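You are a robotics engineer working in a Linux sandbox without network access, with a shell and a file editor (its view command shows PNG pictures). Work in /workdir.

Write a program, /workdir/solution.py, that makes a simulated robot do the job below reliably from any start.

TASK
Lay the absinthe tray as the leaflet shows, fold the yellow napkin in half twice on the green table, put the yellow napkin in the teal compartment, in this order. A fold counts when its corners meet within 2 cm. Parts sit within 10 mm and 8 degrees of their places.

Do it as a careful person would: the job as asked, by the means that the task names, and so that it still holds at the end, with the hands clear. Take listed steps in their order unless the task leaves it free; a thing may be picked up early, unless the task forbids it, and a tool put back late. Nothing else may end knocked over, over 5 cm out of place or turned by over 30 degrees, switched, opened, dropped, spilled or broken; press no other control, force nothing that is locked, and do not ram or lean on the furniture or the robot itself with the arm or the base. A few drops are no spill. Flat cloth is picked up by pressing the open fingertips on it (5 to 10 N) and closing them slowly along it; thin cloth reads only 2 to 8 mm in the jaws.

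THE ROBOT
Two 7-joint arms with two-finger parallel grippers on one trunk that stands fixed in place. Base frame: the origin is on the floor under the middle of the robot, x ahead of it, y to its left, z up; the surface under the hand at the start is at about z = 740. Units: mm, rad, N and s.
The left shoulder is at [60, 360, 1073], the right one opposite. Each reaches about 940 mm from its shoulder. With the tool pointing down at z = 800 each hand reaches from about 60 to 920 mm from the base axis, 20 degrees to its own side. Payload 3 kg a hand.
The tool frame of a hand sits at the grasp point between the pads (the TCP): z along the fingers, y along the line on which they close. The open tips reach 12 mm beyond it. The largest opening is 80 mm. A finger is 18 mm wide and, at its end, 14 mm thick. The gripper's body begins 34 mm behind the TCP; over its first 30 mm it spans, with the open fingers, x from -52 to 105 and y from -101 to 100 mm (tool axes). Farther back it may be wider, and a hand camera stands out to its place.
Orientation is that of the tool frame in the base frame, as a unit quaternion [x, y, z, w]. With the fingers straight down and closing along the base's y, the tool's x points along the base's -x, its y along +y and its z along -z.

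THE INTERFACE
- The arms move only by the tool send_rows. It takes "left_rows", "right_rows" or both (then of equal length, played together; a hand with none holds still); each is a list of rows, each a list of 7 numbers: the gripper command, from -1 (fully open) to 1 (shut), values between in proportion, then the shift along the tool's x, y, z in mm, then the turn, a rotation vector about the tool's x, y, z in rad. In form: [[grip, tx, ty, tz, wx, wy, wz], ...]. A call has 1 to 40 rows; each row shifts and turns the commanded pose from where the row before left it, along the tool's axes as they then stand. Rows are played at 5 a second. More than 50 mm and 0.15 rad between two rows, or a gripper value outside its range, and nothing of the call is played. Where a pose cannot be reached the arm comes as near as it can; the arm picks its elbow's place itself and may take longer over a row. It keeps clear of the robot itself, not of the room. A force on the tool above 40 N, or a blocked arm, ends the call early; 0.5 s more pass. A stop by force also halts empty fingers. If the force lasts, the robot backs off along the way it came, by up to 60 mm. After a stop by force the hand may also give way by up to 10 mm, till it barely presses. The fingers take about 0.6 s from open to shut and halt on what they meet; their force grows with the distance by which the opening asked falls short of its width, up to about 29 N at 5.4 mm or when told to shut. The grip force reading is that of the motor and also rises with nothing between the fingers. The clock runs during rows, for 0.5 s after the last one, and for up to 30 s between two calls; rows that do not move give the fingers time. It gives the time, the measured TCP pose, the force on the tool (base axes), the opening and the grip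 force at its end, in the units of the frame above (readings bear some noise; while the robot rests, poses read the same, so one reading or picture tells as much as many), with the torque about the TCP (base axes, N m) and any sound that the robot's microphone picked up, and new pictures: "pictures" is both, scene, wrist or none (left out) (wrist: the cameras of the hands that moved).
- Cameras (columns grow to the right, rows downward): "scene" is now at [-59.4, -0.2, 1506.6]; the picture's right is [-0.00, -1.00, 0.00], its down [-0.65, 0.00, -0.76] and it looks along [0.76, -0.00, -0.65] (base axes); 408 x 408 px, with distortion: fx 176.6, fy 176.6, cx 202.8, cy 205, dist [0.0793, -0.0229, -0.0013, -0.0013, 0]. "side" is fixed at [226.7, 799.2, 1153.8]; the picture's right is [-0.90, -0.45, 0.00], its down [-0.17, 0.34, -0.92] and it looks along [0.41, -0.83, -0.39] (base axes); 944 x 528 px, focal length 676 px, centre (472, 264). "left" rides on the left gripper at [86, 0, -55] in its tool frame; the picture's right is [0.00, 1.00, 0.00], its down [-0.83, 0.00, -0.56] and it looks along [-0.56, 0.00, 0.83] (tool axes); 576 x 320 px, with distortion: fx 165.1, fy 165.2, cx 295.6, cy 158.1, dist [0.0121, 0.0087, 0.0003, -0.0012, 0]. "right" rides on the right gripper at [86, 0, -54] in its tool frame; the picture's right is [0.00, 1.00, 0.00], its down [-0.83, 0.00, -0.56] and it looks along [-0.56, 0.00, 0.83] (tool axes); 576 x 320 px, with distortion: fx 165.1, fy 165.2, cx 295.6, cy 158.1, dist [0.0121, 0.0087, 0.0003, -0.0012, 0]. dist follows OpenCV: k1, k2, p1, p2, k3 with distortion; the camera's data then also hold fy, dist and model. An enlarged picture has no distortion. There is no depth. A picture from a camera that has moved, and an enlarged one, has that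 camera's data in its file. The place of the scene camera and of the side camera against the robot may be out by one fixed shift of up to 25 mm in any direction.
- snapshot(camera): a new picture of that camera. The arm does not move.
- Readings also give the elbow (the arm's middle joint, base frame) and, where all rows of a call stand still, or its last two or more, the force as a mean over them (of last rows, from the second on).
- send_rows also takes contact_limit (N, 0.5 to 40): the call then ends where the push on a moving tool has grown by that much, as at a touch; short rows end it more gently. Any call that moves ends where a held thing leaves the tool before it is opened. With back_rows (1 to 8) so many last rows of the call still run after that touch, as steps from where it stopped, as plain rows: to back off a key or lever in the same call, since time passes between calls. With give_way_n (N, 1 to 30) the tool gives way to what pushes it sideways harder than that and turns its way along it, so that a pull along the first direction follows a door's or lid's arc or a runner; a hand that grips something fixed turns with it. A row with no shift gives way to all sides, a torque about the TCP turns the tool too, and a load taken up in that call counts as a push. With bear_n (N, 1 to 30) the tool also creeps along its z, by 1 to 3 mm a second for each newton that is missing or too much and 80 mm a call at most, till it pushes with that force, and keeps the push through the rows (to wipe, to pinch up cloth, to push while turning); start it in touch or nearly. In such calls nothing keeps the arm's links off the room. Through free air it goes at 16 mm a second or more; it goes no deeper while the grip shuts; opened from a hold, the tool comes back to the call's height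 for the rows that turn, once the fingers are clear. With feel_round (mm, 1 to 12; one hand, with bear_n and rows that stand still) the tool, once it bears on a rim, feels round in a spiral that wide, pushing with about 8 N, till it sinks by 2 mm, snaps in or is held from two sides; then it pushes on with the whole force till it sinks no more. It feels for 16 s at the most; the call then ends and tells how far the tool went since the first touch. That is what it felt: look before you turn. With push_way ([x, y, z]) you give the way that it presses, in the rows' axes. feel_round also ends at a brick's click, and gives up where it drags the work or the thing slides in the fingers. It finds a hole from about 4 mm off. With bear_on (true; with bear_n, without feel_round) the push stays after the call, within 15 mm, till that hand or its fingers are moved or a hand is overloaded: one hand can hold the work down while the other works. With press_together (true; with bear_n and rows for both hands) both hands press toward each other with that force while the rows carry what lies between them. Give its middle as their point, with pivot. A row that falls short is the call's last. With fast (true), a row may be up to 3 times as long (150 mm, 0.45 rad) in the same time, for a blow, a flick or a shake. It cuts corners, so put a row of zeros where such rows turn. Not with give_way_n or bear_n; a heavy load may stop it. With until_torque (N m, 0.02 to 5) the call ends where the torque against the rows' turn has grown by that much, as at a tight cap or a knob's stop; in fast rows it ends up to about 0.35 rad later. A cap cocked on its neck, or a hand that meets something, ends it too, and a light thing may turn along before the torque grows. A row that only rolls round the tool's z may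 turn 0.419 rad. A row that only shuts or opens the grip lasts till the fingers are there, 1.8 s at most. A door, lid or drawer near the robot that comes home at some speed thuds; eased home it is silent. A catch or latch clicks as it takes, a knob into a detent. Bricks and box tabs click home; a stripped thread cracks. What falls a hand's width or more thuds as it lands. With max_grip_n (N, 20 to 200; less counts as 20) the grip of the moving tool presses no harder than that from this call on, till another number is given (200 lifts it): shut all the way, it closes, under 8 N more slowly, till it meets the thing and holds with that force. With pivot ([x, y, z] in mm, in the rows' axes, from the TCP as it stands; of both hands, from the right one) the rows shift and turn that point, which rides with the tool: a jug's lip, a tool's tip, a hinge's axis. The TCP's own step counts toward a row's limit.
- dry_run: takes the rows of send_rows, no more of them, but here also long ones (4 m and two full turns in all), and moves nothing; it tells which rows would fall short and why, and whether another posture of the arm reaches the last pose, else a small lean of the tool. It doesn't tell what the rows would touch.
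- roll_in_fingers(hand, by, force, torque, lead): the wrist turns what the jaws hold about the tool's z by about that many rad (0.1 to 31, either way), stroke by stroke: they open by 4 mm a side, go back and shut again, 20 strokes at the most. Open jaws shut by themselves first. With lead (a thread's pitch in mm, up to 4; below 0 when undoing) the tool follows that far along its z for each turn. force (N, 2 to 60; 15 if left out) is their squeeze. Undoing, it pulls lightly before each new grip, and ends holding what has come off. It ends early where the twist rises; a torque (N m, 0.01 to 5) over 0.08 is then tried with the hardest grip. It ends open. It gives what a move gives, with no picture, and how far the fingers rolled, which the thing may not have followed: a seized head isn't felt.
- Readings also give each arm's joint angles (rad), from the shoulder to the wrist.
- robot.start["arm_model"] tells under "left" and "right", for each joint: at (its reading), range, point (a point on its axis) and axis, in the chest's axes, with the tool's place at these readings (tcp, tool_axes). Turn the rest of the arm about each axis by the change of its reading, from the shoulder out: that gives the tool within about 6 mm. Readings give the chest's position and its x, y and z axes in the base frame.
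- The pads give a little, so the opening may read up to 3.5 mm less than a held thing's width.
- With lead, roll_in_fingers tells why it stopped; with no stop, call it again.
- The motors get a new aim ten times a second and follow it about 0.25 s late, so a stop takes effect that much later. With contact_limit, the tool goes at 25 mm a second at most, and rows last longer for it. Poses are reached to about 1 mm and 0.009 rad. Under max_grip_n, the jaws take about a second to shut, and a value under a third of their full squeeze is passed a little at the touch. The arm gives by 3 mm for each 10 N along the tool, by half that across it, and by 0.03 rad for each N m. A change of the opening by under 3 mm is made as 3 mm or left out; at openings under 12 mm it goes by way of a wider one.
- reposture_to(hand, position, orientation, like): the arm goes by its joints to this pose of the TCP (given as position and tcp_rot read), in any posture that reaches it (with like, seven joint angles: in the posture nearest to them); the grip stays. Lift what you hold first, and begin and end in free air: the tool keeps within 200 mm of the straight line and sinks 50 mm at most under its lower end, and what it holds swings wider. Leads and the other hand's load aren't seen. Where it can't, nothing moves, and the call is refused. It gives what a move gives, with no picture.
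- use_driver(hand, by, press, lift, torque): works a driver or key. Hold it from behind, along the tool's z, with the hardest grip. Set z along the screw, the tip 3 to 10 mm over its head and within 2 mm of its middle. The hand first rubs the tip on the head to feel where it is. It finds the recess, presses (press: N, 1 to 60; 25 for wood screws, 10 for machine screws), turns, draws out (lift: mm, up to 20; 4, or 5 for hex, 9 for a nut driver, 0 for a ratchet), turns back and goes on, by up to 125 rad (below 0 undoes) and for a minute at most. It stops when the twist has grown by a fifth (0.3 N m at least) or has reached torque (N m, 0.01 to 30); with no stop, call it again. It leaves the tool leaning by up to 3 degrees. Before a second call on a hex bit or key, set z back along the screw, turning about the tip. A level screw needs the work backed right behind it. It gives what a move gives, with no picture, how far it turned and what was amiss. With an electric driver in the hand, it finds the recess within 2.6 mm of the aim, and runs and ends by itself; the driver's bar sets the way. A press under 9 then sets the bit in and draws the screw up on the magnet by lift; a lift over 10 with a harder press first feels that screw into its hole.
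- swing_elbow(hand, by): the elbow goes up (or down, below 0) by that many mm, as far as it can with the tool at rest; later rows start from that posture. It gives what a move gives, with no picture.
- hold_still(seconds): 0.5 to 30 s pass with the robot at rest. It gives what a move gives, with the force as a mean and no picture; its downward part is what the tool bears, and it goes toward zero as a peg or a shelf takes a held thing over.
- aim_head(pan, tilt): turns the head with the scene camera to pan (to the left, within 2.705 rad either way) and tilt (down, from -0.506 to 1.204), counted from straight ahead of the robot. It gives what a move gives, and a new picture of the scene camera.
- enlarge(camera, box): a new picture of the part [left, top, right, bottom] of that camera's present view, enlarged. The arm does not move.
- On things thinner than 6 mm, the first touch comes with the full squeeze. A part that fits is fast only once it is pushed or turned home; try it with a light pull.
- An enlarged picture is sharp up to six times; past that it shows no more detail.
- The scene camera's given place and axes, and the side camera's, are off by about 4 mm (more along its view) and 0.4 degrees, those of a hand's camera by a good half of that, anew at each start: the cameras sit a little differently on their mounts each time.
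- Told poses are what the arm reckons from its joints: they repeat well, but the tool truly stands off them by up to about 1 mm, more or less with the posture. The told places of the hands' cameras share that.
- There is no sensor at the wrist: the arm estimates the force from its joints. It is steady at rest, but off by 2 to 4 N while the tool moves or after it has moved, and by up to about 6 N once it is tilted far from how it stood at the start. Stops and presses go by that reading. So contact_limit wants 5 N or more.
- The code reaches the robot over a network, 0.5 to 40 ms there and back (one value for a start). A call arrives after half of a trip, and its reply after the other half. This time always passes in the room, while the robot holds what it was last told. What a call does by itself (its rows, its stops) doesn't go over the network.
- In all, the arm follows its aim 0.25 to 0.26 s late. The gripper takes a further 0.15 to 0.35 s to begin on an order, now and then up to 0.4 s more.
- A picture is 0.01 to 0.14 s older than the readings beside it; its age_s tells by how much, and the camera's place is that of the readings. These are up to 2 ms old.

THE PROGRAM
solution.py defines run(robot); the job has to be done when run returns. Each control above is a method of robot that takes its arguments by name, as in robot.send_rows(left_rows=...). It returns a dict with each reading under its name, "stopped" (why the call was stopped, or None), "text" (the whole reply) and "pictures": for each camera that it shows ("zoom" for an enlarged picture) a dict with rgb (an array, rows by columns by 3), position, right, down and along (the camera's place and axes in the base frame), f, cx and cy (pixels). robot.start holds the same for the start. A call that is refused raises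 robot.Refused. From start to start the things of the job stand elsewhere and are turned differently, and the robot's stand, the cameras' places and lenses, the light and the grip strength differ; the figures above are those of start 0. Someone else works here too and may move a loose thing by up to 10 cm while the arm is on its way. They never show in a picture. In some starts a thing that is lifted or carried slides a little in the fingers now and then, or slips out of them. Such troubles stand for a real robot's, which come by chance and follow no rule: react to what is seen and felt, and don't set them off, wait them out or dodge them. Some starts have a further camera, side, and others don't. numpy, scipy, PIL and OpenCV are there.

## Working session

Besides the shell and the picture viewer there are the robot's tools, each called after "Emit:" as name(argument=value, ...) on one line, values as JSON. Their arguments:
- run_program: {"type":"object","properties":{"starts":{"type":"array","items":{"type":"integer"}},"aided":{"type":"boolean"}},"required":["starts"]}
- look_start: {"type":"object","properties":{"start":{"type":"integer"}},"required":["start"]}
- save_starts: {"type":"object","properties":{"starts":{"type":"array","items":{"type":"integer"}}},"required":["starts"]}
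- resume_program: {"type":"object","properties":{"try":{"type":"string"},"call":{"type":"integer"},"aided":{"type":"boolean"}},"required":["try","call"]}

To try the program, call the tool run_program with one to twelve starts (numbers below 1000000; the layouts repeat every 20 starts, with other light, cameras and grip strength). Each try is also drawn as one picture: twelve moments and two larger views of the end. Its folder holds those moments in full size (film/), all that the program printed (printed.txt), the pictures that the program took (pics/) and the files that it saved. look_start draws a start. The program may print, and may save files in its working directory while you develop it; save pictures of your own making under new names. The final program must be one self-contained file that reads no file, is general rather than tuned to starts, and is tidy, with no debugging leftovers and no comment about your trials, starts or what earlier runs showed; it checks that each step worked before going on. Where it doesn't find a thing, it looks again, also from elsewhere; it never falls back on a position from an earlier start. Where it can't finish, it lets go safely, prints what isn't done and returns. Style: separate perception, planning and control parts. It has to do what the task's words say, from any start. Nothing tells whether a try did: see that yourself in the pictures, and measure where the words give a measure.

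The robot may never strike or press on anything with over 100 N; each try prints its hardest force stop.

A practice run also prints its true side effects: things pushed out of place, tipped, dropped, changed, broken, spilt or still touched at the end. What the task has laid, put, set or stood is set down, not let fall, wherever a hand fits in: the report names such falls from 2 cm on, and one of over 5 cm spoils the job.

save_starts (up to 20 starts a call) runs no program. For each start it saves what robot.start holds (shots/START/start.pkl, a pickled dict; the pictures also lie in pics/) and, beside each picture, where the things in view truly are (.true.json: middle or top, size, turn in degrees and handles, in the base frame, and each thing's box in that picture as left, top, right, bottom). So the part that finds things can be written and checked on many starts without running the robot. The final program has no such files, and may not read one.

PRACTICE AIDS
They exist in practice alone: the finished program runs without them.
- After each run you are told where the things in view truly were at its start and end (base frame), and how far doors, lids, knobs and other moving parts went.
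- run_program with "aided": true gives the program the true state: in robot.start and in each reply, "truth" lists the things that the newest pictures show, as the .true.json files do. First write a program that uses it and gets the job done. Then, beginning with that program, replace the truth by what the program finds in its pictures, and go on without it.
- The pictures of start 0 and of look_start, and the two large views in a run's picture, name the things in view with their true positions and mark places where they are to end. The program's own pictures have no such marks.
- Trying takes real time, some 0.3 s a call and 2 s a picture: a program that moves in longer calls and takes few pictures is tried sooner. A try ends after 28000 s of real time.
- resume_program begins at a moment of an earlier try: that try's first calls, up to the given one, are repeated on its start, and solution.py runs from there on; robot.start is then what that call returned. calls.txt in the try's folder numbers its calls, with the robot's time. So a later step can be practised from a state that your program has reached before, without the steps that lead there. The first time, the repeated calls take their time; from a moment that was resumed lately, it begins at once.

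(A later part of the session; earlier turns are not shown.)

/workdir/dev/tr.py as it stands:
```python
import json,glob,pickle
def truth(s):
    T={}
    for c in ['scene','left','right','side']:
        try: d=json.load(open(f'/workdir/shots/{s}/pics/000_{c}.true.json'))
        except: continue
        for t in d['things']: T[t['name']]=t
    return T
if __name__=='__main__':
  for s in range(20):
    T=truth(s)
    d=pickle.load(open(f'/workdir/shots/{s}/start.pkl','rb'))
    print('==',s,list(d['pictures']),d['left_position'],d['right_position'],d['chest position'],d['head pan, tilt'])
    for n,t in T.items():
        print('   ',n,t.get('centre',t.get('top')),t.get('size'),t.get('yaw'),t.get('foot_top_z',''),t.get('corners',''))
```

```bash
cd /workdir && cat src/6_cloth.py dev/aided_eyes.py dev/trace.py dev/b_aided.sh
```

```text
class NapkinFolder:
    """Folds the napkin twice and takes it to the tray."""

    def __init__(self, worker):
        self.worker, self.arms, self.eyes = worker, worker.arms, worker.eyes
        self.scene, self.planner = worker.scene, ClothPlanner(worker.planner)
        self.middle = None

    def look_from_above(self, hand, point, yaw, height):
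        """Sets a hand's camera straight over a point."""
        pose = pose_at(point + UP * height, yaw, -19 * DEG)
        self.worker.park(OTHER[hand])
        self.worker.travel(hand, within_reach(hand, shifted(pose, -tool_axes(pose) @ (86, 0, -55))), 80)

    def holds(self, way):
        """The frame midway between the hands, and their poses in it."""
        poses = {hand: self.arms.pose(hand) for hand in HANDS}
        frame = np.array([*(poses['left'] + poses['right'])[:3] / 2, way])
        return frame, {hand: seen_from(frame, pose) for hand, pose in poses.items()}

    def postures(self):
        return {hand: (self.arms.pose(hand), self.arms.angles(hand)) for hand in HANDS}

    def carry(self, frames, holds, **options):
        self.arms.move(pair_paths(frames, holds), slack=12, **options)

    def let_go(self):
        self.arms.jaws(HANDS, 30, jaw_step=15, rest=0)
        self.arms.nudge({hand: UP * 60 for hand in HANDS})
        self.arms.nudge({hand: UP * 120 for hand in HANDS})

    def check_pinches(self, least):
        """Lets the cloth down again unless each hand has enough of it."""
        if any(self.arms.opening(hand) < thickness for hand, thickness in least.items()):
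            self.arms.nudge({hand: UP * (TABLE + 18 - self.arms.pose(hand)[2]) for hand in HANDS},
                            step=10)
            self.let_go()
            return False
        return True

    def slide_flat(self, corners, slide):
        """Draws the flat napkin sideways under the open fingertips."""
        arms, hand = self.arms, 'left' if slide > 0 else 'right'
        frame, holds = self.planner.side_pinches(corners)
        pose = wound(hand, placed(frame, holds[hand]))
        self.worker.park(OTHER[hand])
        self.worker.travel(hand, shifted(pose, UP * 50), 80)
        arms.move({hand: [shifted(pose, UP * 6)]}, step=25, rest=2)
        arms.press(hand, 5, TABLE + 13.5)
        arms.nudge({hand: slide * heading(frame[3] + math.pi / 2)}, step=8, bear_n=5)
        arms.nudge({hand: UP * 80}, step=20)
        self.eyes.napkin = corners + [0, slide, 0]

    def fold_first(self):
        arms = self.arms
        self.look_from_above('left', self.eyes.napkin.mean(axis=0), 0, 380)
        corners = self.eyes.flat_napkin('left', self.eyes.napkin.mean(axis=0))
        slide = self.planner.room_making(corners)
        if slide:
            self.slide_flat(corners, slide)
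            return False
        frame, holds = self.planner.side_pinches(corners)
        for hand, path in pair_paths([shifted(frame, UP * 190)], holds).items():
            self.worker.travel(hand, path[0], 60)
        frame, holds = self.planner.side_pinches(self.eyes.napkin_sides(corners))
        laying = self.planner.first_laying(holds, self.postures())
        self.carry([shifted(frame, UP * 50), shifted(frame, UP * 4)], holds, step=30)
        arms.wait(HANDS, 6, bear_n=7)
        arms.jaws(HANDS, 0, jaw_step=4, rest=0, bear_n=7)
        arms.wait(HANDS, 3)
        frame, holds = self.holds(frame[3])
        arms.nudge({hand: UP * 30 for hand in HANDS}, step=15)
        self.eyes.corners('pinch1')
        if not self.check_pinches({'left': 0.5, 'right': 0.5}):
            return False
        hanging = shifted(frame, UP * 172)
        self.carry([hanging], holds, step=15)
        self.carry([(hanging + laying[0]) / 2, laying[0]], holds, step=20, turn=0.08, rest=3)
        self.carry(laying[1:], holds, step=15)
        self.let_go()
        self.middle = placed(laying[-1], (-55, 0, -18))
        return True

    def pinch_crease(self, strip):
        """Pinches up a ridge at the open edges, then takes that ridge at the first crease too."""
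        arms, pinches = self.arms, self.planner.crease_pinches(strip)
        across = heading(strip[3])
        self.worker.travel('left', shifted(pinches['left'], UP * 150 - 60 * across), 60)
        self.worker.travel('right', shifted(pinches['right'], UP * 150 + 40 * across), 46)
        for heights in ((60, 82), (24, 46), (19, 41)):
            arms.move({hand: [shifted(pinches[hand], UP * z)] for hand, z in zip(HANDS, heights)},
                      step=30, rest=2 * (heights[0] < 20))
        arms.press('left', 7, TABLE + 15.2)
        arms.jaws(['left'], 0, jaw_step=4, rest=3)
        arms.nudge({'left': UP * 28.5}, step=10, rest=2)
        arms.nudge({'right': -UP * 22}, step=11, rest=2)
        arms.press('right', 3, TABLE + 15.6)
        arms.jaws(['right'], 0, jaw_step=4, rest=3)
        arms.nudge({'right': UP * 1.5})
        height = arms.pose('right')[2] + 25 - strip[2]
        arms.play({hand: [shifted(pose, UP * height)] for hand, pose in pinches.items()}, step=10)

    def fold_second(self):
        arms = self.arms
        self.look_from_above('left', self.middle, -45 * DEG, 260)
        strip = self.eyes.strip('left', self.middle)
        self.pinch_crease(strip)
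        self.eyes.corners('pinch2')
        if not self.check_pinches({'left': 2.3, 'right': 2.1}):
            return False
        way, across = strip[3] + math.pi / 2, heading(strip[3])
        frame, holds = self.holds(way)
        hanging = placed(frame, (-20, 0, TABLE + 190.5 - frame[2], 0))
        self.carry([hanging], holds, step=15, rest=2)
        arms.nudge({'left': -12 * across, 'right': 12 * across}, step=1, contact_limit=5)
        frame, holds = self.holds(way)
        laying = self.planner.second_laying(holds, self.postures())
        self.carry(laying[:1], holds, step=20, turn=0.07, rest=3)
        loose = placed(laying[-1], (-150, 70, -22))
        self.eyes.headshot(loose, 200, 'hang')
        for tries_left in (1, 0):
            self.carry(laying[1:], holds, step=15)
            if self.eyes.corner_spread(loose) < 16 or not tries_left:
                break
            self.carry([shifted(laying[3], UP * 45), shifted(laying[0], 55 * heading(way)), laying[0]],
                       holds, step=25, rest=3)
        self.let_go()
        self.middle = placed(laying[-1], (-75, -5, -18))
        return True

    def push_to_edge(self):
        """Slides the folded napkin, by its closed corner, till the loose corners overhang."""
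        arms, front = self.arms, self.scene['table'][0]
        self.look_from_above('right', self.middle - [30, 0, 0], 0, 300)
        loose, closed = self.eyes.folded('right', self.middle - [30, 0, 0])
        back = unit((closed - loose) * [1, 1, 0])
        pose = pose_at((*closed[:2], TABLE + 13.5), bearing(back))
        self.worker.travel('right', shifted(pose, 8 * back + UP * 50), 44)
        arms.move({'right': [shifted(pose, 8 * back + UP * 8)]}, step=25)
        arms.move({'right': [shifted(pose, 8 * back)]}, step=4)
        offset = loose - self.eyes.loose_corners_from_head(loose)
        pose = shifted(pose, -13 * back)
        for _ in range(4):
            missing = (loose[0] - front + 36) / back[0]
            if missing < 3:
                break
            pose = shifted(pose, -missing * back)
            arms.move({'right': [pose]}, step=8)
            loose = self.eyes.loose_corners_from_head(loose - missing * back) + offset
        arms.move({'right': [shifted(pose, 15 * back), shifted(pose, 15 * back + UP * 100)]}, step=20)
        self.middle = (loose + pose[:3]) / 2
        return loose

    def clamp(self, loose):
        """Takes all four loose corners at the table's edge; False if some are missed."""
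        arms, front = self.arms, self.scene['table'][0]
        self.worker.travel('right', pose_at((front + 25, loose[1], TABLE + 150), math.pi / 2), 80)
        tip = self.eyes.overhang('right', loose)
        for lean in np.array([32, 27, 22, 19]) * DEG:
            approach, closing = self.planner.edge_clamp(tip, lean)
            if arms.can_follow('right', approach + closing):
                break
        else:
            raise Unfinished('the napkin cannot be reached at the edge of the table')
        arms.move({'right': approach}, step=25)
        arms.play({'right': closing}, step=4, jaw_step=6)
        arms.jaws(['right'], 0, rest=4)
        log('clamp lean %.0f' % (lean / DEG), 'open', arms.opening('right'))
        if arms.opening('right') > 2.5:
            return True
        arms.play({'right': closing[::-1] + approach[::-1]}, step=10, jaw_step=10)
        return False

    def stow(self):
        arms = self.arms
        if not self.clamp(self.push_to_edge()):
            return False
        path, way = self.planner.tray_laying()
        log('tray laying', seen_from(self.scene['tray'], path[-1]), path[0])
        arms.move({'right': self.planner.peeling(arms.pose('right'))}, step=15, rest=2)
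        self.worker.travel('right', path[0], load=self.planner.HANGING, step=25)
        arms.wait(['right'], 3)
        self.eyes.headshot(path[0][:3] - UP * 100, 320, 'hangX')
        arms.move({'right': path[1:]}, step=15, slack=10)
        arms.jaws(['right'], 36, jaw_step=12, rest=0)
        arms.move({'right': [shifted(path[-1], 12 * way + UP * 12),
                             shifted(path[-1], 25 * way + UP * 60)]}, step=10, slack=10)
        middle = placed(self.scene['tray'], COMPARTMENT)
        self.look_from_above('right', middle, 0, 300)
        return self.eyes.napkin_in_tray('right', middle)


def run(robot):
    worker = Worker(robot)
    layer, folder = TrayLayer(worker), NapkinFolder(worker)
    try:
        worker.survey()
        for name in PARTS:
            worker.persist(f'the {name} is not laid', lambda: layer.lay(name), 10)
        worker.persist('the napkin is not folded', folder.fold_first, 5)
        worker.persist('the napkin is folded only once', folder.fold_second, 3)
        worker.persist('the napkin is not in the compartment', folder.stow, 3)
    except Unfinished as what:
        print('Not done:', what)
    worker.withdraw()

import pickle, os
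KEYS = dict(carafe='carafe', saucer='saucer', glass='glass', spoon='slotted spoon', cube='cube', rest='rest', tray='tray', leaflet='leaflet', table='table', napkin='napkin')
def log(*a):
    open('log.txt', 'a').write(' '.join(np.array2string(x, precision=1, suppress_small=True, separator=',').replace(' ', '').replace('\n', '') if isinstance(x, np.ndarray) else str(x) for x in a) + '\n')
def true_frames(truth):
    out = {}
    for t in truth or []:
        for k, e in KEYS.items():
            if not t['name'].endswith(e): continue
            if k == 'napkin': out[k] = np.array(t['own_corners']); continue
            if k == 'table': out[k] = np.array([t['top'][0] - 350, t['top'][1], 740, 0.]); continue
            yaw = t['yaw'] * DEG + dict(spoon=math.pi, rest=math.pi / 2, leaflet=math.pi / 2).get(k, 0)
            f = np.array([*t['centre'][:2], t['foot_top_z'][0], wrap(yaw)])
            if k == 'leaflet': f = placed(f, (-96.5, 0, 0, 0))
            out[k] = f
    return out
class Eyes:
    def __init__(s, robot, arms):
        s.robot, s.arms, s.scene, s.n = robot, arms, {}, 0
        s.mount = {}; s.truth = true_frames(robot.start['truth']); s.raw = {}
        for h in HANDS:
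            pic = robot.start['pictures'][h]; p = arms.pose(h); R = tool_axes(p)
            s.mount[h] = (R.T @ (np.array(pic['position']) - p[:3]), R.T @ np.array([pic['right'], pic['down'], pic['along']]).T, pic)
        s.head = robot.start['pictures']['scene']
        os.makedirs('v', exist_ok=True)
    def shoot(s, hand, box, tag, **kw):
        r = s.robot.enlarge(camera=hand, box=[float(b) for b in box]); z = dict(r['pictures']['zoom']); T = true_frames(r['truth'])
        for k, f in T.items():
            if k in s.truth and k != 'napkin' and k != kw.get('held') and distance(f, s.truth[k]) > 4 and k != kw.get('name'): log('  MOVED', k, s.truth[k], f)
        s.truth.update(T); s.raw.update({t['name']: t for t in r['truth']})
        z['rgb'] = cv2.imencode('.png', z['rgb'])[1]
        pickle.dump(dict(pic=z, hand=hand, tag=tag, truth=dict(s.truth), seen=list(T), raw=r['truth'], pose=s.arms.pose(hand) if hand in HANDS else None, opening=s.arms.opening(hand) if hand in HANDS else None, scene={k: v.copy() for k, v in s.scene.items()}, **kw), open('v/%03d_%s.pkl' % (s.n, tag), 'wb')); s.n += 1
        return T
    def box(s, hand, P, span):
        t, A, pic = s.mount[hand]; p = s.arms.pose(hand); R = tool_axes(p); q = (R @ A).T @ (P - p[:3] - R @ t); H, W = pic['rgb'].shape[:2]
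        hh = np.clip(span / 2 * pic['f'] / q[2], H / 12, H / 2); hw = hh * W / H
        u = np.clip(pic['cx'] + pic['f'] * q[0] / q[2], hw, W - hw); v = np.clip(pic['cy'] + pic['f'] * q[1] / q[2], hh, H - hh)
        return u - hw, v - hh, u + hw, v + hh
    def overview(s, hand):
        pic = s.mount[hand][2]; hh = 100; hw = 180; u, v = pic['cx'], 320 - hh - 18
        s.shoot(hand, (u - hw, v - hh, u + hw, v + hh), 'survey')
    def take_stock(s, views):
        s.napkin = s.truth['napkin']
        for k, f in s.truth.items():
            if k != 'napkin': s.scene[k] = f.copy()
        if 'leaflet' in s.scene and not hasattr(s, 'read'):
            s.read = 1; h = 'left' if s.scene['leaflet'][1] > 0 else 'right'
            s.shoot('scene', (120, 150, 290, 320), 'head')
    def find(s, hand, name, span):
        old = s.scene[name].copy(); T = s.shoot(hand, s.box(hand, old[:3] + UP * HEIGHT[name], span), 'find_' + name, name=name, span=span)
        if name not in T: raise Trouble('the %s is not where it was' % name)
        s.scene[name] = T[name].copy()
        if SYMMETRY[name] == 24: s.scene[name][3] = old[3]
        elif name == 'cube': s.scene[name][3] = old[3] + wrap(T[name][3] - old[3], math.pi / 2)
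        d = s.scene[name] - old; d[3] = wrap(d[3]) / DEG
        log('find', hand, name, span, s.scene[name], 'd', d, 'tilt', s.tilt(name))
        return s.scene[name]
    def tilt(s, name): return [t.get('tilt') for n, t in s.raw.items() if n.endswith(KEYS[name])][0]
    def inhand(s, hand, name, tag):
        t = [t for n, t in s.raw.items() if n.endswith(KEYS[name])][0]; p = s.arms.pose(hand)
        log('  held', name, tag, (np.array(t['centre']) - p[:3]) @ tool_axes(p), 'yaw %.0f' % (wrap(t['yaw'] * DEG - p[3]) / DEG), 'tilt', t.get('tilt'), 'foot', t['foot_top_z'][0], 'open', s.arms.opening(hand), 'z %.1f' % p[2], 'F', s.arms.reading[hand + '_contact_force'])
    def dev(s, hand, name, tag):
        s.shoot(hand, (0, 0, 576, 320), tag + '_' + name, held=name); s.inhand(hand, name, tag)
    def before_setting_down(s, hand, name, held, final):
        T = s.shoot(hand, (0, 0, 576, 320), 'hover_' + name, held=name, final=final, grasp=held); s.inhand(hand, name, 'hover')
        for k in ('tray', 'saucer', 'glass', 'spoon'):
            if k in T and k != name: s.scene[k] = T[k].copy()
        return held
    def corners(s, tag, way=math.pi / 4):
        C = s.truth['napkin']; L = seen_from([*C.mean(0), way], C) * [1, -1, 1]
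        log('NAP', tag, 'S %.1f' % max(np.linalg.norm(a - b) for a in C for b in C), L.round().astype(int), 'at', C.mean(0), 'open', s.arms.opening('left'), s.arms.opening('right'), 't', s.arms.reading['time_s']); return C
    def headshot(s, P, span, tag):
        pic = s.head; q = np.array([pic['right'], pic['down'], pic['along']]) @ (P - np.array(pic['position'])); hh = max(34, span / 2 * pic['f'] / q[2])
        u = np.clip(pic['cx'] + pic['f'] * q[0] / q[2], hh, 408 - hh); v = np.clip(pic['cy'] + pic['f'] * q[1] / q[2], hh, 408 - hh)
        s.shoot('scene', (u - hh, v - hh, u + hh, v + hh), tag); return s.corners(tag)
    def flat_napkin(s, hand, P):
        s.shoot(hand, s.box(hand, P, 420), 'flat'); s.napkin = s.truth['napkin']; return s.napkin
    def napkin_sides(s, corners):
        for h, k in zip(HANDS, ((0, 3), (1, 2))): s.shoot(h, s.box(h, corners[list(k)].mean(0), 230), 'side')
        return s.truth['napkin']
    def strip(s, hand, P):
        s.shoot(hand, s.box(hand, P, 240), 'strip'); C = s.corners('strip'); c = C[0] + C[3] - C[1] - C[2]
        return np.array([*C.mean(0)[:2], TABLE + 1, bearing(c) - math.pi / 2])
    def corner_spread(s, P):
        C = s.headshot(P, 150, 'held'); return max(np.linalg.norm(a - b) for a in C for b in C)
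    def folded(s, hand, P):
        s.shoot(hand, s.box(hand, P, 330), 'folded'); C = s.corners('folded'); z = pickle.load(open('v/%03d_folded.pkl' % (s.n - 1), 'rb'))['pic']
        a = cv2.GaussianBlur(cv2.imdecode(z['rgb'], 1), (0, 0), 1).astype('f4'); m = ((a[..., 0] > a[..., 1] * 1.05) & (a[..., 1] > a[..., 2] * 1.7) & (a[..., 1] > a[..., 0] * .55) & (a[..., 0] > 40)).astype('u1')
        uv = max(cv2.findContours(m, cv2.RETR_EXTERNAL, cv2.CHAIN_APPROX_NONE)[0], key=cv2.contourArea)[:, 0] + .5
        v = ((uv - [z['cx'], z['cy']]) / z['f']) @ np.array([z['right'], z['down']]) + z['along']; O = z['position'] + v * ((746 - z['position'][2]) / v[:, 2:])
        X = C.mean(0); g = unit((np.array([t for n, t in s.raw.items() if n.endswith('napkin')][0]['centre']) - X) * [1, 1, 0]); F = [*X, bearing(g)]; L = seen_from(F, O)
        cuts = [L[abs(L[:, 0] - a) < 3, 1] for a in (130, 145, 160)]
        K = placed(F, (145 + np.mean([np.ptp(q) for q in cuts]) / 2, np.mean([(q.max() + q.min()) / 2 for q in cuts]), 0))
        return X, K
    def loose_corners_from_head(s, P):
        return s.headshot(P, 200, 'push').mean(0)
    def overhang(s, hand, P):
        s.shoot(hand, s.box(hand, P, 150), 'over'); C = s.corners('over'); return np.array([C[:, 0].min(), C[:, 1].mean(), 740])
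    def napkin_in_tray(s, hand, P):
        s.shoot(hand, s.box(hand, P, 330), 'end'); s.corners('end')
        log('   centre', seen_from(s.scene['tray'], [t for n, t in s.raw.items() if n.endswith('napkin')][0]['centre']) - COMPARTMENT); return True

_next = Planner.next_transfer
def _traced(self, name, napkin):
    import time; t = time.process_time(); m = _next(self, name, napkin)
    log('PLAN', name, m.hand, 'cost %.1f' % m.cost, 'spot', m.spot, 'yaw %.0f pitch %.0f rel roll %.0f spin %.0f' % (wrap(m.grasp[3] + self.scene[name][3]) / DEG, m.grasp[4] / DEG, m.release[5] / DEG, m.spin / DEG), 'cpu %.1f' % (time.process_time() - t)); return m
Planner.next_transfer = _traced
_play = Arms.play
def _tplay(self, paths, **kw):
    r = _play(self, paths, **kw)
    for h, p in paths.items():
        e = self.pose(h)[:3] - p[-1][:3]
        if r or np.linalg.norm(e) > 4: log('  STOP', h, str(r)[:70], e, self.pose(h), [t for t in self.reading['text'].split('\n') if 'short' in t])
    return r
Arms.play = _tplay
_lay = TrayLayer.lay
def _tlay(self, name):
    r = _lay(self, name)
    if r: log('LAID', name, np.array(self.planner.misfit(name)) * [1, 1, 1 / DEG], 't', self.arms.reading['time_s'])
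    return r
TrayLayer.lay = _tlay

_lane = ClothPlanner.lane
def _tlane(self, *a):
    import time; t = time.process_time(); r = _lane(self, *a); log('LANE F', self.scene['table'][0], r[-1][:2], 'cpu %.1f' % (time.process_time() - t)); return r
ClothPlanner.lane = _tlane
_run = run
def run(robot):
    import traceback
    try: _run(robot)
    except Exception: log(traceback.format_exc()); print('EXC')
#!/bin/bash
cd /workdir; cat src/0_head.py src/1_geometry.py dev/aided_eyes.py src/3_planning.py src/3b_cloth_planning.py src/4_control.py src/5_task.py src/6_cloth.py dev/trace.py "$@" > solution.py
```

```bash
cd /workdir && cat dev/c4.py dev/pk.py dev/fk.sh && cat dev/fake.py && ls runs | tail -40 && du -sh runs && df -h /workdir
```

```text
def variant(tag):
    for i in range(99):
        try:
            os.mkdir('/tmp/var_%s_%d' % (tag, i)); return i
        except FileExistsError: pass
def tilted(pose, rotvec):
    R = Rotation.from_rotvec(rotvec) * Rotation.from_matrix(tool_axes(pose)) * Rotation.from_euler('y', math.pi)
    a = R.as_euler('ZYX') * [1, -1, -1]; a[0] = pose[3] + wrap(a[0] - pose[3]); return np.array([*pose[:3], *a])
def carry_r(f, end, keys, holds, **kw):
    keys = np.array(keys, float); frames = placed(end, keys * [1, 1, 1, 0]); P = pair_paths(frames, holds); ax = heading(end[3] + math.pi / 2)
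    f.arms.move({h: [tilted(p, ax * r) for p, r in zip(P[h], keys[:, 3])] for h in HANDS}, slack=15, **kw)
def keys2(y0, kind):
    k = [(-210, -y0, 140, 0), (-200, -y0, 130, 0)]
    if kind == 0: return k + [(-105, -y0 / 2, 55, 0), (-45, -y0 / 5, 8, 0), (0, 0, 8, 0)]
    if kind == 1: return k + [(-105, -y0 / 2, 55, .2), (-45, -y0 / 5, 14, .35), (0, 0, 14, .35)]
    if kind == 2: return k + [(-105, -y0 / 2, 75, .5), (-45, -y0 / 5, 48, .8), (0, 0, 48, .8), (0, 0, 20, .35), (0, 0, 8, 0)]
    if kind == 3: return k + [(-150, -y0 / 2, 92, 0), (-105, 0, 55, 0), (-45, 0, 8, 0), (0, 0, 8, 0)]
    if kind == 4: return k + [(-105, -y0 * .8, 55, 0), (-45, -y0 / 2, 8, 0), (0, 0, 8, 0)]
def fold1(f, kind):
    arms = f.arms; corners = f.eyes.truth['napkin']
    frame, holds = f.planner.side_pinches(corners)
    for hand, path in pair_paths([shifted(frame, UP * 190)], holds).items(): f.worker.travel(hand, path[0], 60)
    laying = f.planner.first_laying(holds, f.postures())
    f.carry([shifted(frame, UP * 50), shifted(frame, UP * 4)], holds, step=30)
    arms.wait(HANDS, 6, bear_n=7); arms.jaws(HANDS, 0, jaw_step=4, rest=0, bear_n=7); arms.wait(HANDS, 3)
    frame, holds = f.holds(frame[3]); hanging = shifted(frame, UP * 172)
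    f.carry([hanging], holds, step=15)
    f.carry([(hanging + laying[0]) / 2, laying[0]], holds, step=20, turn=0.08, rest=3)
    k = [(-180, 0, 140, 0)]
    k += [[(-120, 0, 97, 0), (0, 0, 6, 0)], [(-120, 0, 97, .2), (-20, 0, 16, .4), (0, 0, 16, .4)],
          [(-120, 0, 97, .5), (-40, 0, 50, .8), (0, 0, 50, .8), (0, 0, 20, .35), (0, 0, 6, 0)],
          [(-120, 0, 97, .5), (-40, 0, 50, .8), (0, 0, 50, .8), (-8, 0, 20, .35), (-12, 0, 6, 0)]][kind]
    end = shifted(laying[-1], -UP * 6)
    if kind == 0: carry_r(f, end, [(-180,0,150,0),(-120,0,97,0),(0,0,6,0)], holds, step=48)
    else: carry_r(f, end, [(-250,0,172,0)], holds, step=15, rest=3); carry_r(f, end, [(-250,0,152,0),(-170,0,122,0),(-100,0,80,0),(0,0,6,0)], holds, step=30)
    f.let_go(); f.middle = placed(laying[-1], (-55, 0, -18))
def fold2(f, lays):
    arms = f.arms; C = f.eyes.headshot(f.middle, 300, 'strip'); c = C[0] + C[3] - C[1] - C[2]
    strip = np.array([*C.mean(0)[:2], TABLE + 1, bearing(c) - math.pi / 2])
    f.pinch_crease(strip); f.eyes.corners('pinch2')
    way, across = strip[3] + math.pi / 2, heading(strip[3])
    frame, holds = f.holds(way)
    f.carry([placed(frame, (-20, 0, TABLE + 190.5 - frame[2], 0))], holds, step=15, rest=2)
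    arms.nudge({'left': -12 * across, 'right': 12 * across}, step=1, contact_limit=5)
    frame, holds = f.holds(way)
    laying = f.planner.second_laying(holds, f.postures()); end = shifted(laying[-1], -UP * 8)
    loose = placed(laying[-1], (-150, 70, -22))
    for n, (y0, kind) in enumerate(lays):
        k, step = dict(skim=([(-280,-y0,185,0),(-280,-y0,152,0),(-190,-.55*y0,125,0),(-105,-.1*y0,78,0),(-20,0,8,0),(0,0,8,0)], 30),
                       fast=([(-210,-y0,185,0),(-210,-y0,152,0),(-150,-y0/2,97,0),(-105,0,60,0),(-30,0,8,0),(0,0,8,0)], 45),
                       slow=([(-210,-y0,185,0)] + keys2(y0, 3), 15))[kind]
        if n: carry_r(f, end, [(-105, -15, 100, 0), (-155, -y0, 185, 0), k[0]], holds, step=25, rest=3)
        else: f.carry([placed(end, k[0])], holds, step=20, turn=0.07, rest=3)
        carry_r(f, end, k[1:], holds, step=step)
        C = f.eyes.headshot(loose, 150, 'lay_%d_%s' % (y0, kind))
    f.let_go(); f.middle = placed(laying[-1], (-75, -5, -18))

def diag(f, tag, P):
    C = f.eyes.headshot(P, 300, tag); c = np.array([t for n, t in f.eyes.raw.items() if n.endswith('napkin')][0]['centre'])
    L = seen_from([*C.mean(0), bearing(C.mean(0) - c)], C)
    log('DIAG', tag, 'S %.1f' % max(np.linalg.norm(a - b) for a in C for b in C), L.round().astype(int)); return C, c
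def release(f, pose, way, kind):
    arms = f.arms
    if kind == 0:
        arms.jaws(['right'], 36, jaw_step=12, rest=0)
        arms.move({'right': [shifted(pose, 12 * way + UP * 12), shifted(pose, 25 * way + UP * 60)]}, step=10, slack=10)
    if kind == 1:
        arms.play({'right': [np.append(pose, 54)]}, rest=1)
        arms.play({'right': [shifted(pose, 22 * way + UP * 3)]}, step=11, rest=2)
        arms.move({'right': [shifted(pose, 24 * way + UP * 60)]}, step=10, slack=10)
    if kind == 2:
        arms.play({'right': [np.append(pose, 76)]}, rest=4)
        arms.move({'right': [shifted(pose, UP * 60)]}, step=10, slack=10)
def cycle(f, kind, tray):
    arms = f.arms
    if not f.clamp(f.push_to_edge()): raise Trouble('clamp')
    if tray: path, way = f.planner.tray_laying()
    else:
        p = arms.pose('right'); way = heading(math.pi); end = np.array([f.scene['table'][0] + 70, p[1], TABLE + 14, math.pi])
        path = [within_reach('right', placed(end, (*q, -math.pi / 2, 0, 0))) for q in f.planner.TRAY_LAYING]
    arms.move({'right': f.planner.peeling(arms.pose('right'))}, step=15, rest=2)
    f.worker.travel('right', path[0], load=f.planner.HANGING, step=25); arms.wait(['right'], 3)
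    arms.move({'right': path[1:]}, step=15, slack=10)
    diag(f, 'down', path[-1][:3]); release(f, path[-1], way, kind)
    C, c = diag(f, 'rel%d' % kind, path[-1][:3]); f.middle = c
    if tray: log('   centre', seen_from(f.scene['tray'], c) - COMPARTMENT, seen_from([*path[-1][:3], bearing(way)], C.mean(0)))
def run(robot):
    import traceback
    try:
        v = variant('c4'); w = Worker(robot); f = NapkinFolder(w); w.eyes.shoot('scene', (60, 120, 348, 408), 'head'); w.eyes.read = 1; w.eyes.take_stock([])
        log('VAR', v); fold1(f, v // 6)
        L = [(0, 'skim'), (35, 'fast'), (70, 'skim'), (0, 'fast'), (35, 'skim'), (30, 'slow')]
        fold2(f, L[v % 6:] + L[:v % 6]); diag(f, 'free', f.middle)
        cycle(f, 2, 1)
    except Exception: log(traceback.format_exc()); print('EXC')
import pickle,glob,cv2,numpy as np
def load(f):
    d=pickle.load(open(f,'rb')); d['pic']['rgb']=cv2.imdecode(d['pic']['rgb'],1); d['file']=f; return d
def sheet(ims,cols=3,w=None,out='/tmp/m.png',labels=None):
    ims=[np.ascontiguousarray(i if i.ndim==3 else np.dstack([i]*3)).astype('u1') for i in ims]
    if w: ims=[cv2.resize(i,(w,int(i.shape[0]*w/i.shape[1])),interpolation=cv2.INTER_AREA if w<i.shape[1] else cv2.INTER_CUBIC) for i in ims]
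    H=max(i.shape[0] for i in ims); W=max(i.shape[1] for i in ims); rows=-(-len(ims)//cols); S=np.zeros((H*rows,W*cols,3),'u1')
    for k,i in enumerate(ims):
        if labels: i=i.copy(); cv2.putText(i,str(labels[k]),(3,13),0,.42,(255,0,255),1)
        S[k//cols*H:k//cols*H+i.shape[0],k%cols*W:k%cols*W+i.shape[1]]=i
    cv2.imwrite(out,S[...,::-1])
if __name__=='__main__':
    import sys
    fs=[f for p in sys.argv[3:] for f in sorted(glob.glob(p))]
    sheet([load(f)['pic']['rgb'] for f in fs],int(sys.argv[1]),int(sys.argv[2]),labels=[f.split('start')[-1].replace('/v/',' ')[:-4] for f in fs])
rm -f /tmp/fake/log.txt; export OMP_NUM_THREADS=1; cd /workdir; bash dev/b_aided.sh; (python3 dev/fake.py 0 1 2 3 4 5 6 7 8 9 > /tmp/a.txt 2>&1 & python3 dev/fake.py 10 11 12 13 14 15 16 17 18 19 >/tmp/b.txt 2>&1; wait); cat /tmp/a.txt /tmp/b.txt | awk '/SHORT/{n++; if(n>2) next} !/SHORT|looking/{n=0} !/looking/{print}' | cut -c1-220
grep PLAN /tmp/fake/log.txt | awk '{print $NF}' | sort -n | tail -8 | xargs;  grep clamp /tmp/fake/log.txt | awk '{print $3}' | xargs; grep PLAN /tmp/fake/log.txt | awk '$5>6{print $2,$5}' | xargs
"""kinematic rehearsal of the whole program with a joint-level arm model"""
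import sys,os,pickle,time; sys.path[:0]=['/workdir','/workdir/dev']; os.makedirs('/tmp/fake',exist_ok=True); os.chdir('/tmp/fake')
from solution import *
import solution
from tr import truth
np.set_printoptions(precision=2,suppress=True,linewidth=200)
class Chain:
    def __init__(s,m): s.at=np.array(m['at']); s.P=np.array(m['point'])+[0,0,1073]; s.A=np.array([unit(a) for a in m['axis']]); s.tcp=np.array(m['tcp'])+[0,0,1073]; s.R=np.array(m['tool_axes']).T; s.range=np.array(m['range'])
    def fk(s,q):
        R=np.eye(3); t=np.zeros(3); P=[];A=[]
        for p,a,Ri in zip(s.P,s.A,Rotation.from_rotvec(s.A*(q-s.at)[:,None]).as_matrix()):
            P.append(R@p+t); A.append(R@a); t=t+R@(p-Ri@p); R=R@Ri
        x=R@s.tcp+t; P=np.array(P); A=np.array(A); s.pts=P
        return x,R@s.R,np.vstack([np.cross(A,x-P).T/1000,A.T])
    def step(s,q,X,RR,n=3):
        for i in range(n):
            x,R,J=s.fk(q); e=np.r_[(X-x)/1000,Rotation.from_matrix(RR@R.T).as_rotvec()]
            d=J.T@np.linalg.solve(J@J.T+1e-4*np.eye(6),e); d*=min(1,.25/max(1e-9,np.abs(d).max())); q=np.clip(q+d,*s.range.T)
        return q
class Refused(Exception): pass
class Fake:
    Refused=Refused
    def __init__(s,k):
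        s.start=pickle.load(open(f'/workdir/shots/{k}/start.pkl','rb')); s.T=list(truth(k).values()); s.start['truth']=s.T; s.r=dict(s.start); s.calls=0; s.rows=0; s.rep=0; s.thick=3
        s.C={h:Chain(s.start['arm_model'][h]) for h in HANDS}; s.hist=[]; s.tag=''; s.short=0
    def put(s,h,q):
        x,R,_=s.C[h].fk(q); s.r[h+'_joint angles']=q; s.r[h+'_position']=x; s.r[h+'_tcp_rot']=Rotation.from_matrix(R).as_quat(); s.r[h+'_elbow']=s.C[h].pts[3]; s.hist.append((s.tag,h,q.copy(),x,s.C[h].pts[3].copy()))
    def send_rows(s,**kw):
        s.calls+=1; s.r['text']=''; s.r['stopped']=None
        for h in HANDS:
            X=np.array(s.r[h+'_position']); R=Rotation.from_quat(s.r[h+'_tcp_rot']); q=np.array(s.r[h+'_joint angles'])
            for row in kw.get(h+'_rows',[]):
                assert np.linalg.norm(row[1:4])<=50 and np.linalg.norm(row[4:])<=.15,row
                for k in range(2):
                    q=s.C[h].step(q,X+R.apply(row[1:4])*(k+1)/2,(R*Rotation.from_rotvec(np.array(row[4:])*(k+1)/2)).as_matrix(),2+k)
                X=X+R.apply(row[1:4]); R=R*Rotation.from_rotvec(row[4:]); s.put(h,q); s.r[h+'_opening']=max(s.thick,40*(1-row[0])); s.rows+=1
                if np.linalg.norm(X-s.r[h+'_position'])>6: s.r['text']='fall short'; s.short+=1; print('   SHORT',s.tag,h,q,X); break
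        return dict(s.r)
    def dry_run(s,**kw):
        for h in HANDS:
            X=np.array(s.r[h+'_position']); R=Rotation.from_quat(s.r[h+'_tcp_rot']); q=np.array(s.r[h+'_joint angles'])
            for row in kw.get(h+'_rows',[]):
                for k in range(8): q=s.C[h].step(q,X+R.apply(row[1:4])*(k+1)/8,(R*Rotation.from_rotvec(np.array(row[4:])*(k+1)/8)).as_matrix(),3)
                X=X+R.apply(row[1:4]); R=R*Rotation.from_rotvec(row[4:])
                if np.linalg.norm(X-s.C[h].fk(q)[0])>2: return dict(text='fall short')
        return dict(text='')
    def reposture_to(s,hand,position,orientation,like):
        s.rep+=1; d=np.abs(np.array(like)-s.r[hand+'_joint angles']).max()
        q0=np.array(s.r[hand+'_joint angles']); q1=s.C[hand].step(np.array(like),np.array(position),Rotation.from_quat(orientation).as_matrix(),10); s.dev=max(getattr(s,'dev',0),np.linalg.norm(s.C[hand].fk((q0+q1)/2)[0]-position))
        if d>1.5: print('   big reposture',s.tag,hand,np.array(s.r[hand+'_joint angles']),np.array(position))
        s.put(hand,s.C[hand].step(np.array(like),np.array(position),Rotation.from_quat(orientation).as_matrix(),30)); return dict(s.r)
class FakeEyes:
    def __init__(s,robot,arms):
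        s.robot=robot; s.scene=true_frames(robot.T); s.napkin=s.scene.pop('napkin'); s.arms=arms
        s.scene.setdefault('leaflet',np.array([s.scene['table'][0]+420,0,740,0.])); s.scene.setdefault('rest',placed(s.scene['spoon'],(-19,0,-18,math.pi/2)))
    def find(s,h,n,span): s.robot.thick=sum(GRIPS[n][2:])/2; return s.scene[n]
    def before_setting_down(s,h,n,held,f): return held
    def flat_napkin(s,h,P): s.robot.thick=3; return s.napkin
    def napkin_sides(s,c): return c
    def strip(s,h,P): return np.array([*P[:2]-75*heading(-45*DEG)[:2],741,-45*DEG])
    def corner_spread(s,P): return 18
    def folded(s,h,P): return P-[100,0,0],P+[110,0,0]
    def loose_corners_from_head(s,P): return P
    def overhang(s,h,P): return P
    def napkin_in_tray(s,h,P): return True
    def __getattr__(s,n): return lambda *a,**k: None
solution.Eyes=FakeEyes
_p=Worker.persist
def persist(self,what,step,tries): self.arms.robot.tag=what[4:].replace(' is not','').replace(' is folded only once','2')[:10]; _p(self,what,step,min(tries,4))
Worker.persist=persist
if __name__=='__main__':
  for k in (map(int,sys.argv[1:]) if sys.argv[1:] else range(20)):
    r=Fake(k); t=time.time(); solution._run(r); out={}
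    for tag,h,q,x,e in r.hist:
        m=np.minimum(q-r.C[h].range[:,0],r.C[h].range[:,1]-q); m[3]+=.2; j=m.argmin()
        if m[j]<out.get(tag,(9,))[0]: out[tag]=(m[j],h[0]+str(j+1))
    print(k,'calls',r.calls,'rows',r.rows,'rep',r.rep,'dev %.0f'%getattr(r,'dev',0),' '.join('%s:%.2f(%s)'%(t_[:8].replace(' ','_'),*v) for t_,v in out.items() if v[0]<.4),'j1/3/5 max',np.abs([h[2][[0,2,4]] for h in r.hist]).max(0),'%.0fs'%(time.time()-t),flush=True)
    pickle.dump(r.hist,open(f'h{k}.pkl','wb'))
061_start263
061_start264
061_start265
061_start268
061_start275
061_start276
061_start278
061_start279
061_start280
061_start284
062_start300
062_start301
062_start304
062_start305
062_start308
062_start319
062_start320
062_start321
062_start324
062_start325
062_start328
062_start339
063_start304
063_start319
063_start324
063_start339
063_start344
063_start359
064_start341
064_start345
064_start348
064_start361
064_start364
064_start365
064_start368
064_start379
064_start381
064_start384
064_start399
064_start401
2.7G	runs
Filesystem      Size  Used Avail Use% Mounted on
/dev/vda        252G  4.3G   77G   6% /
```

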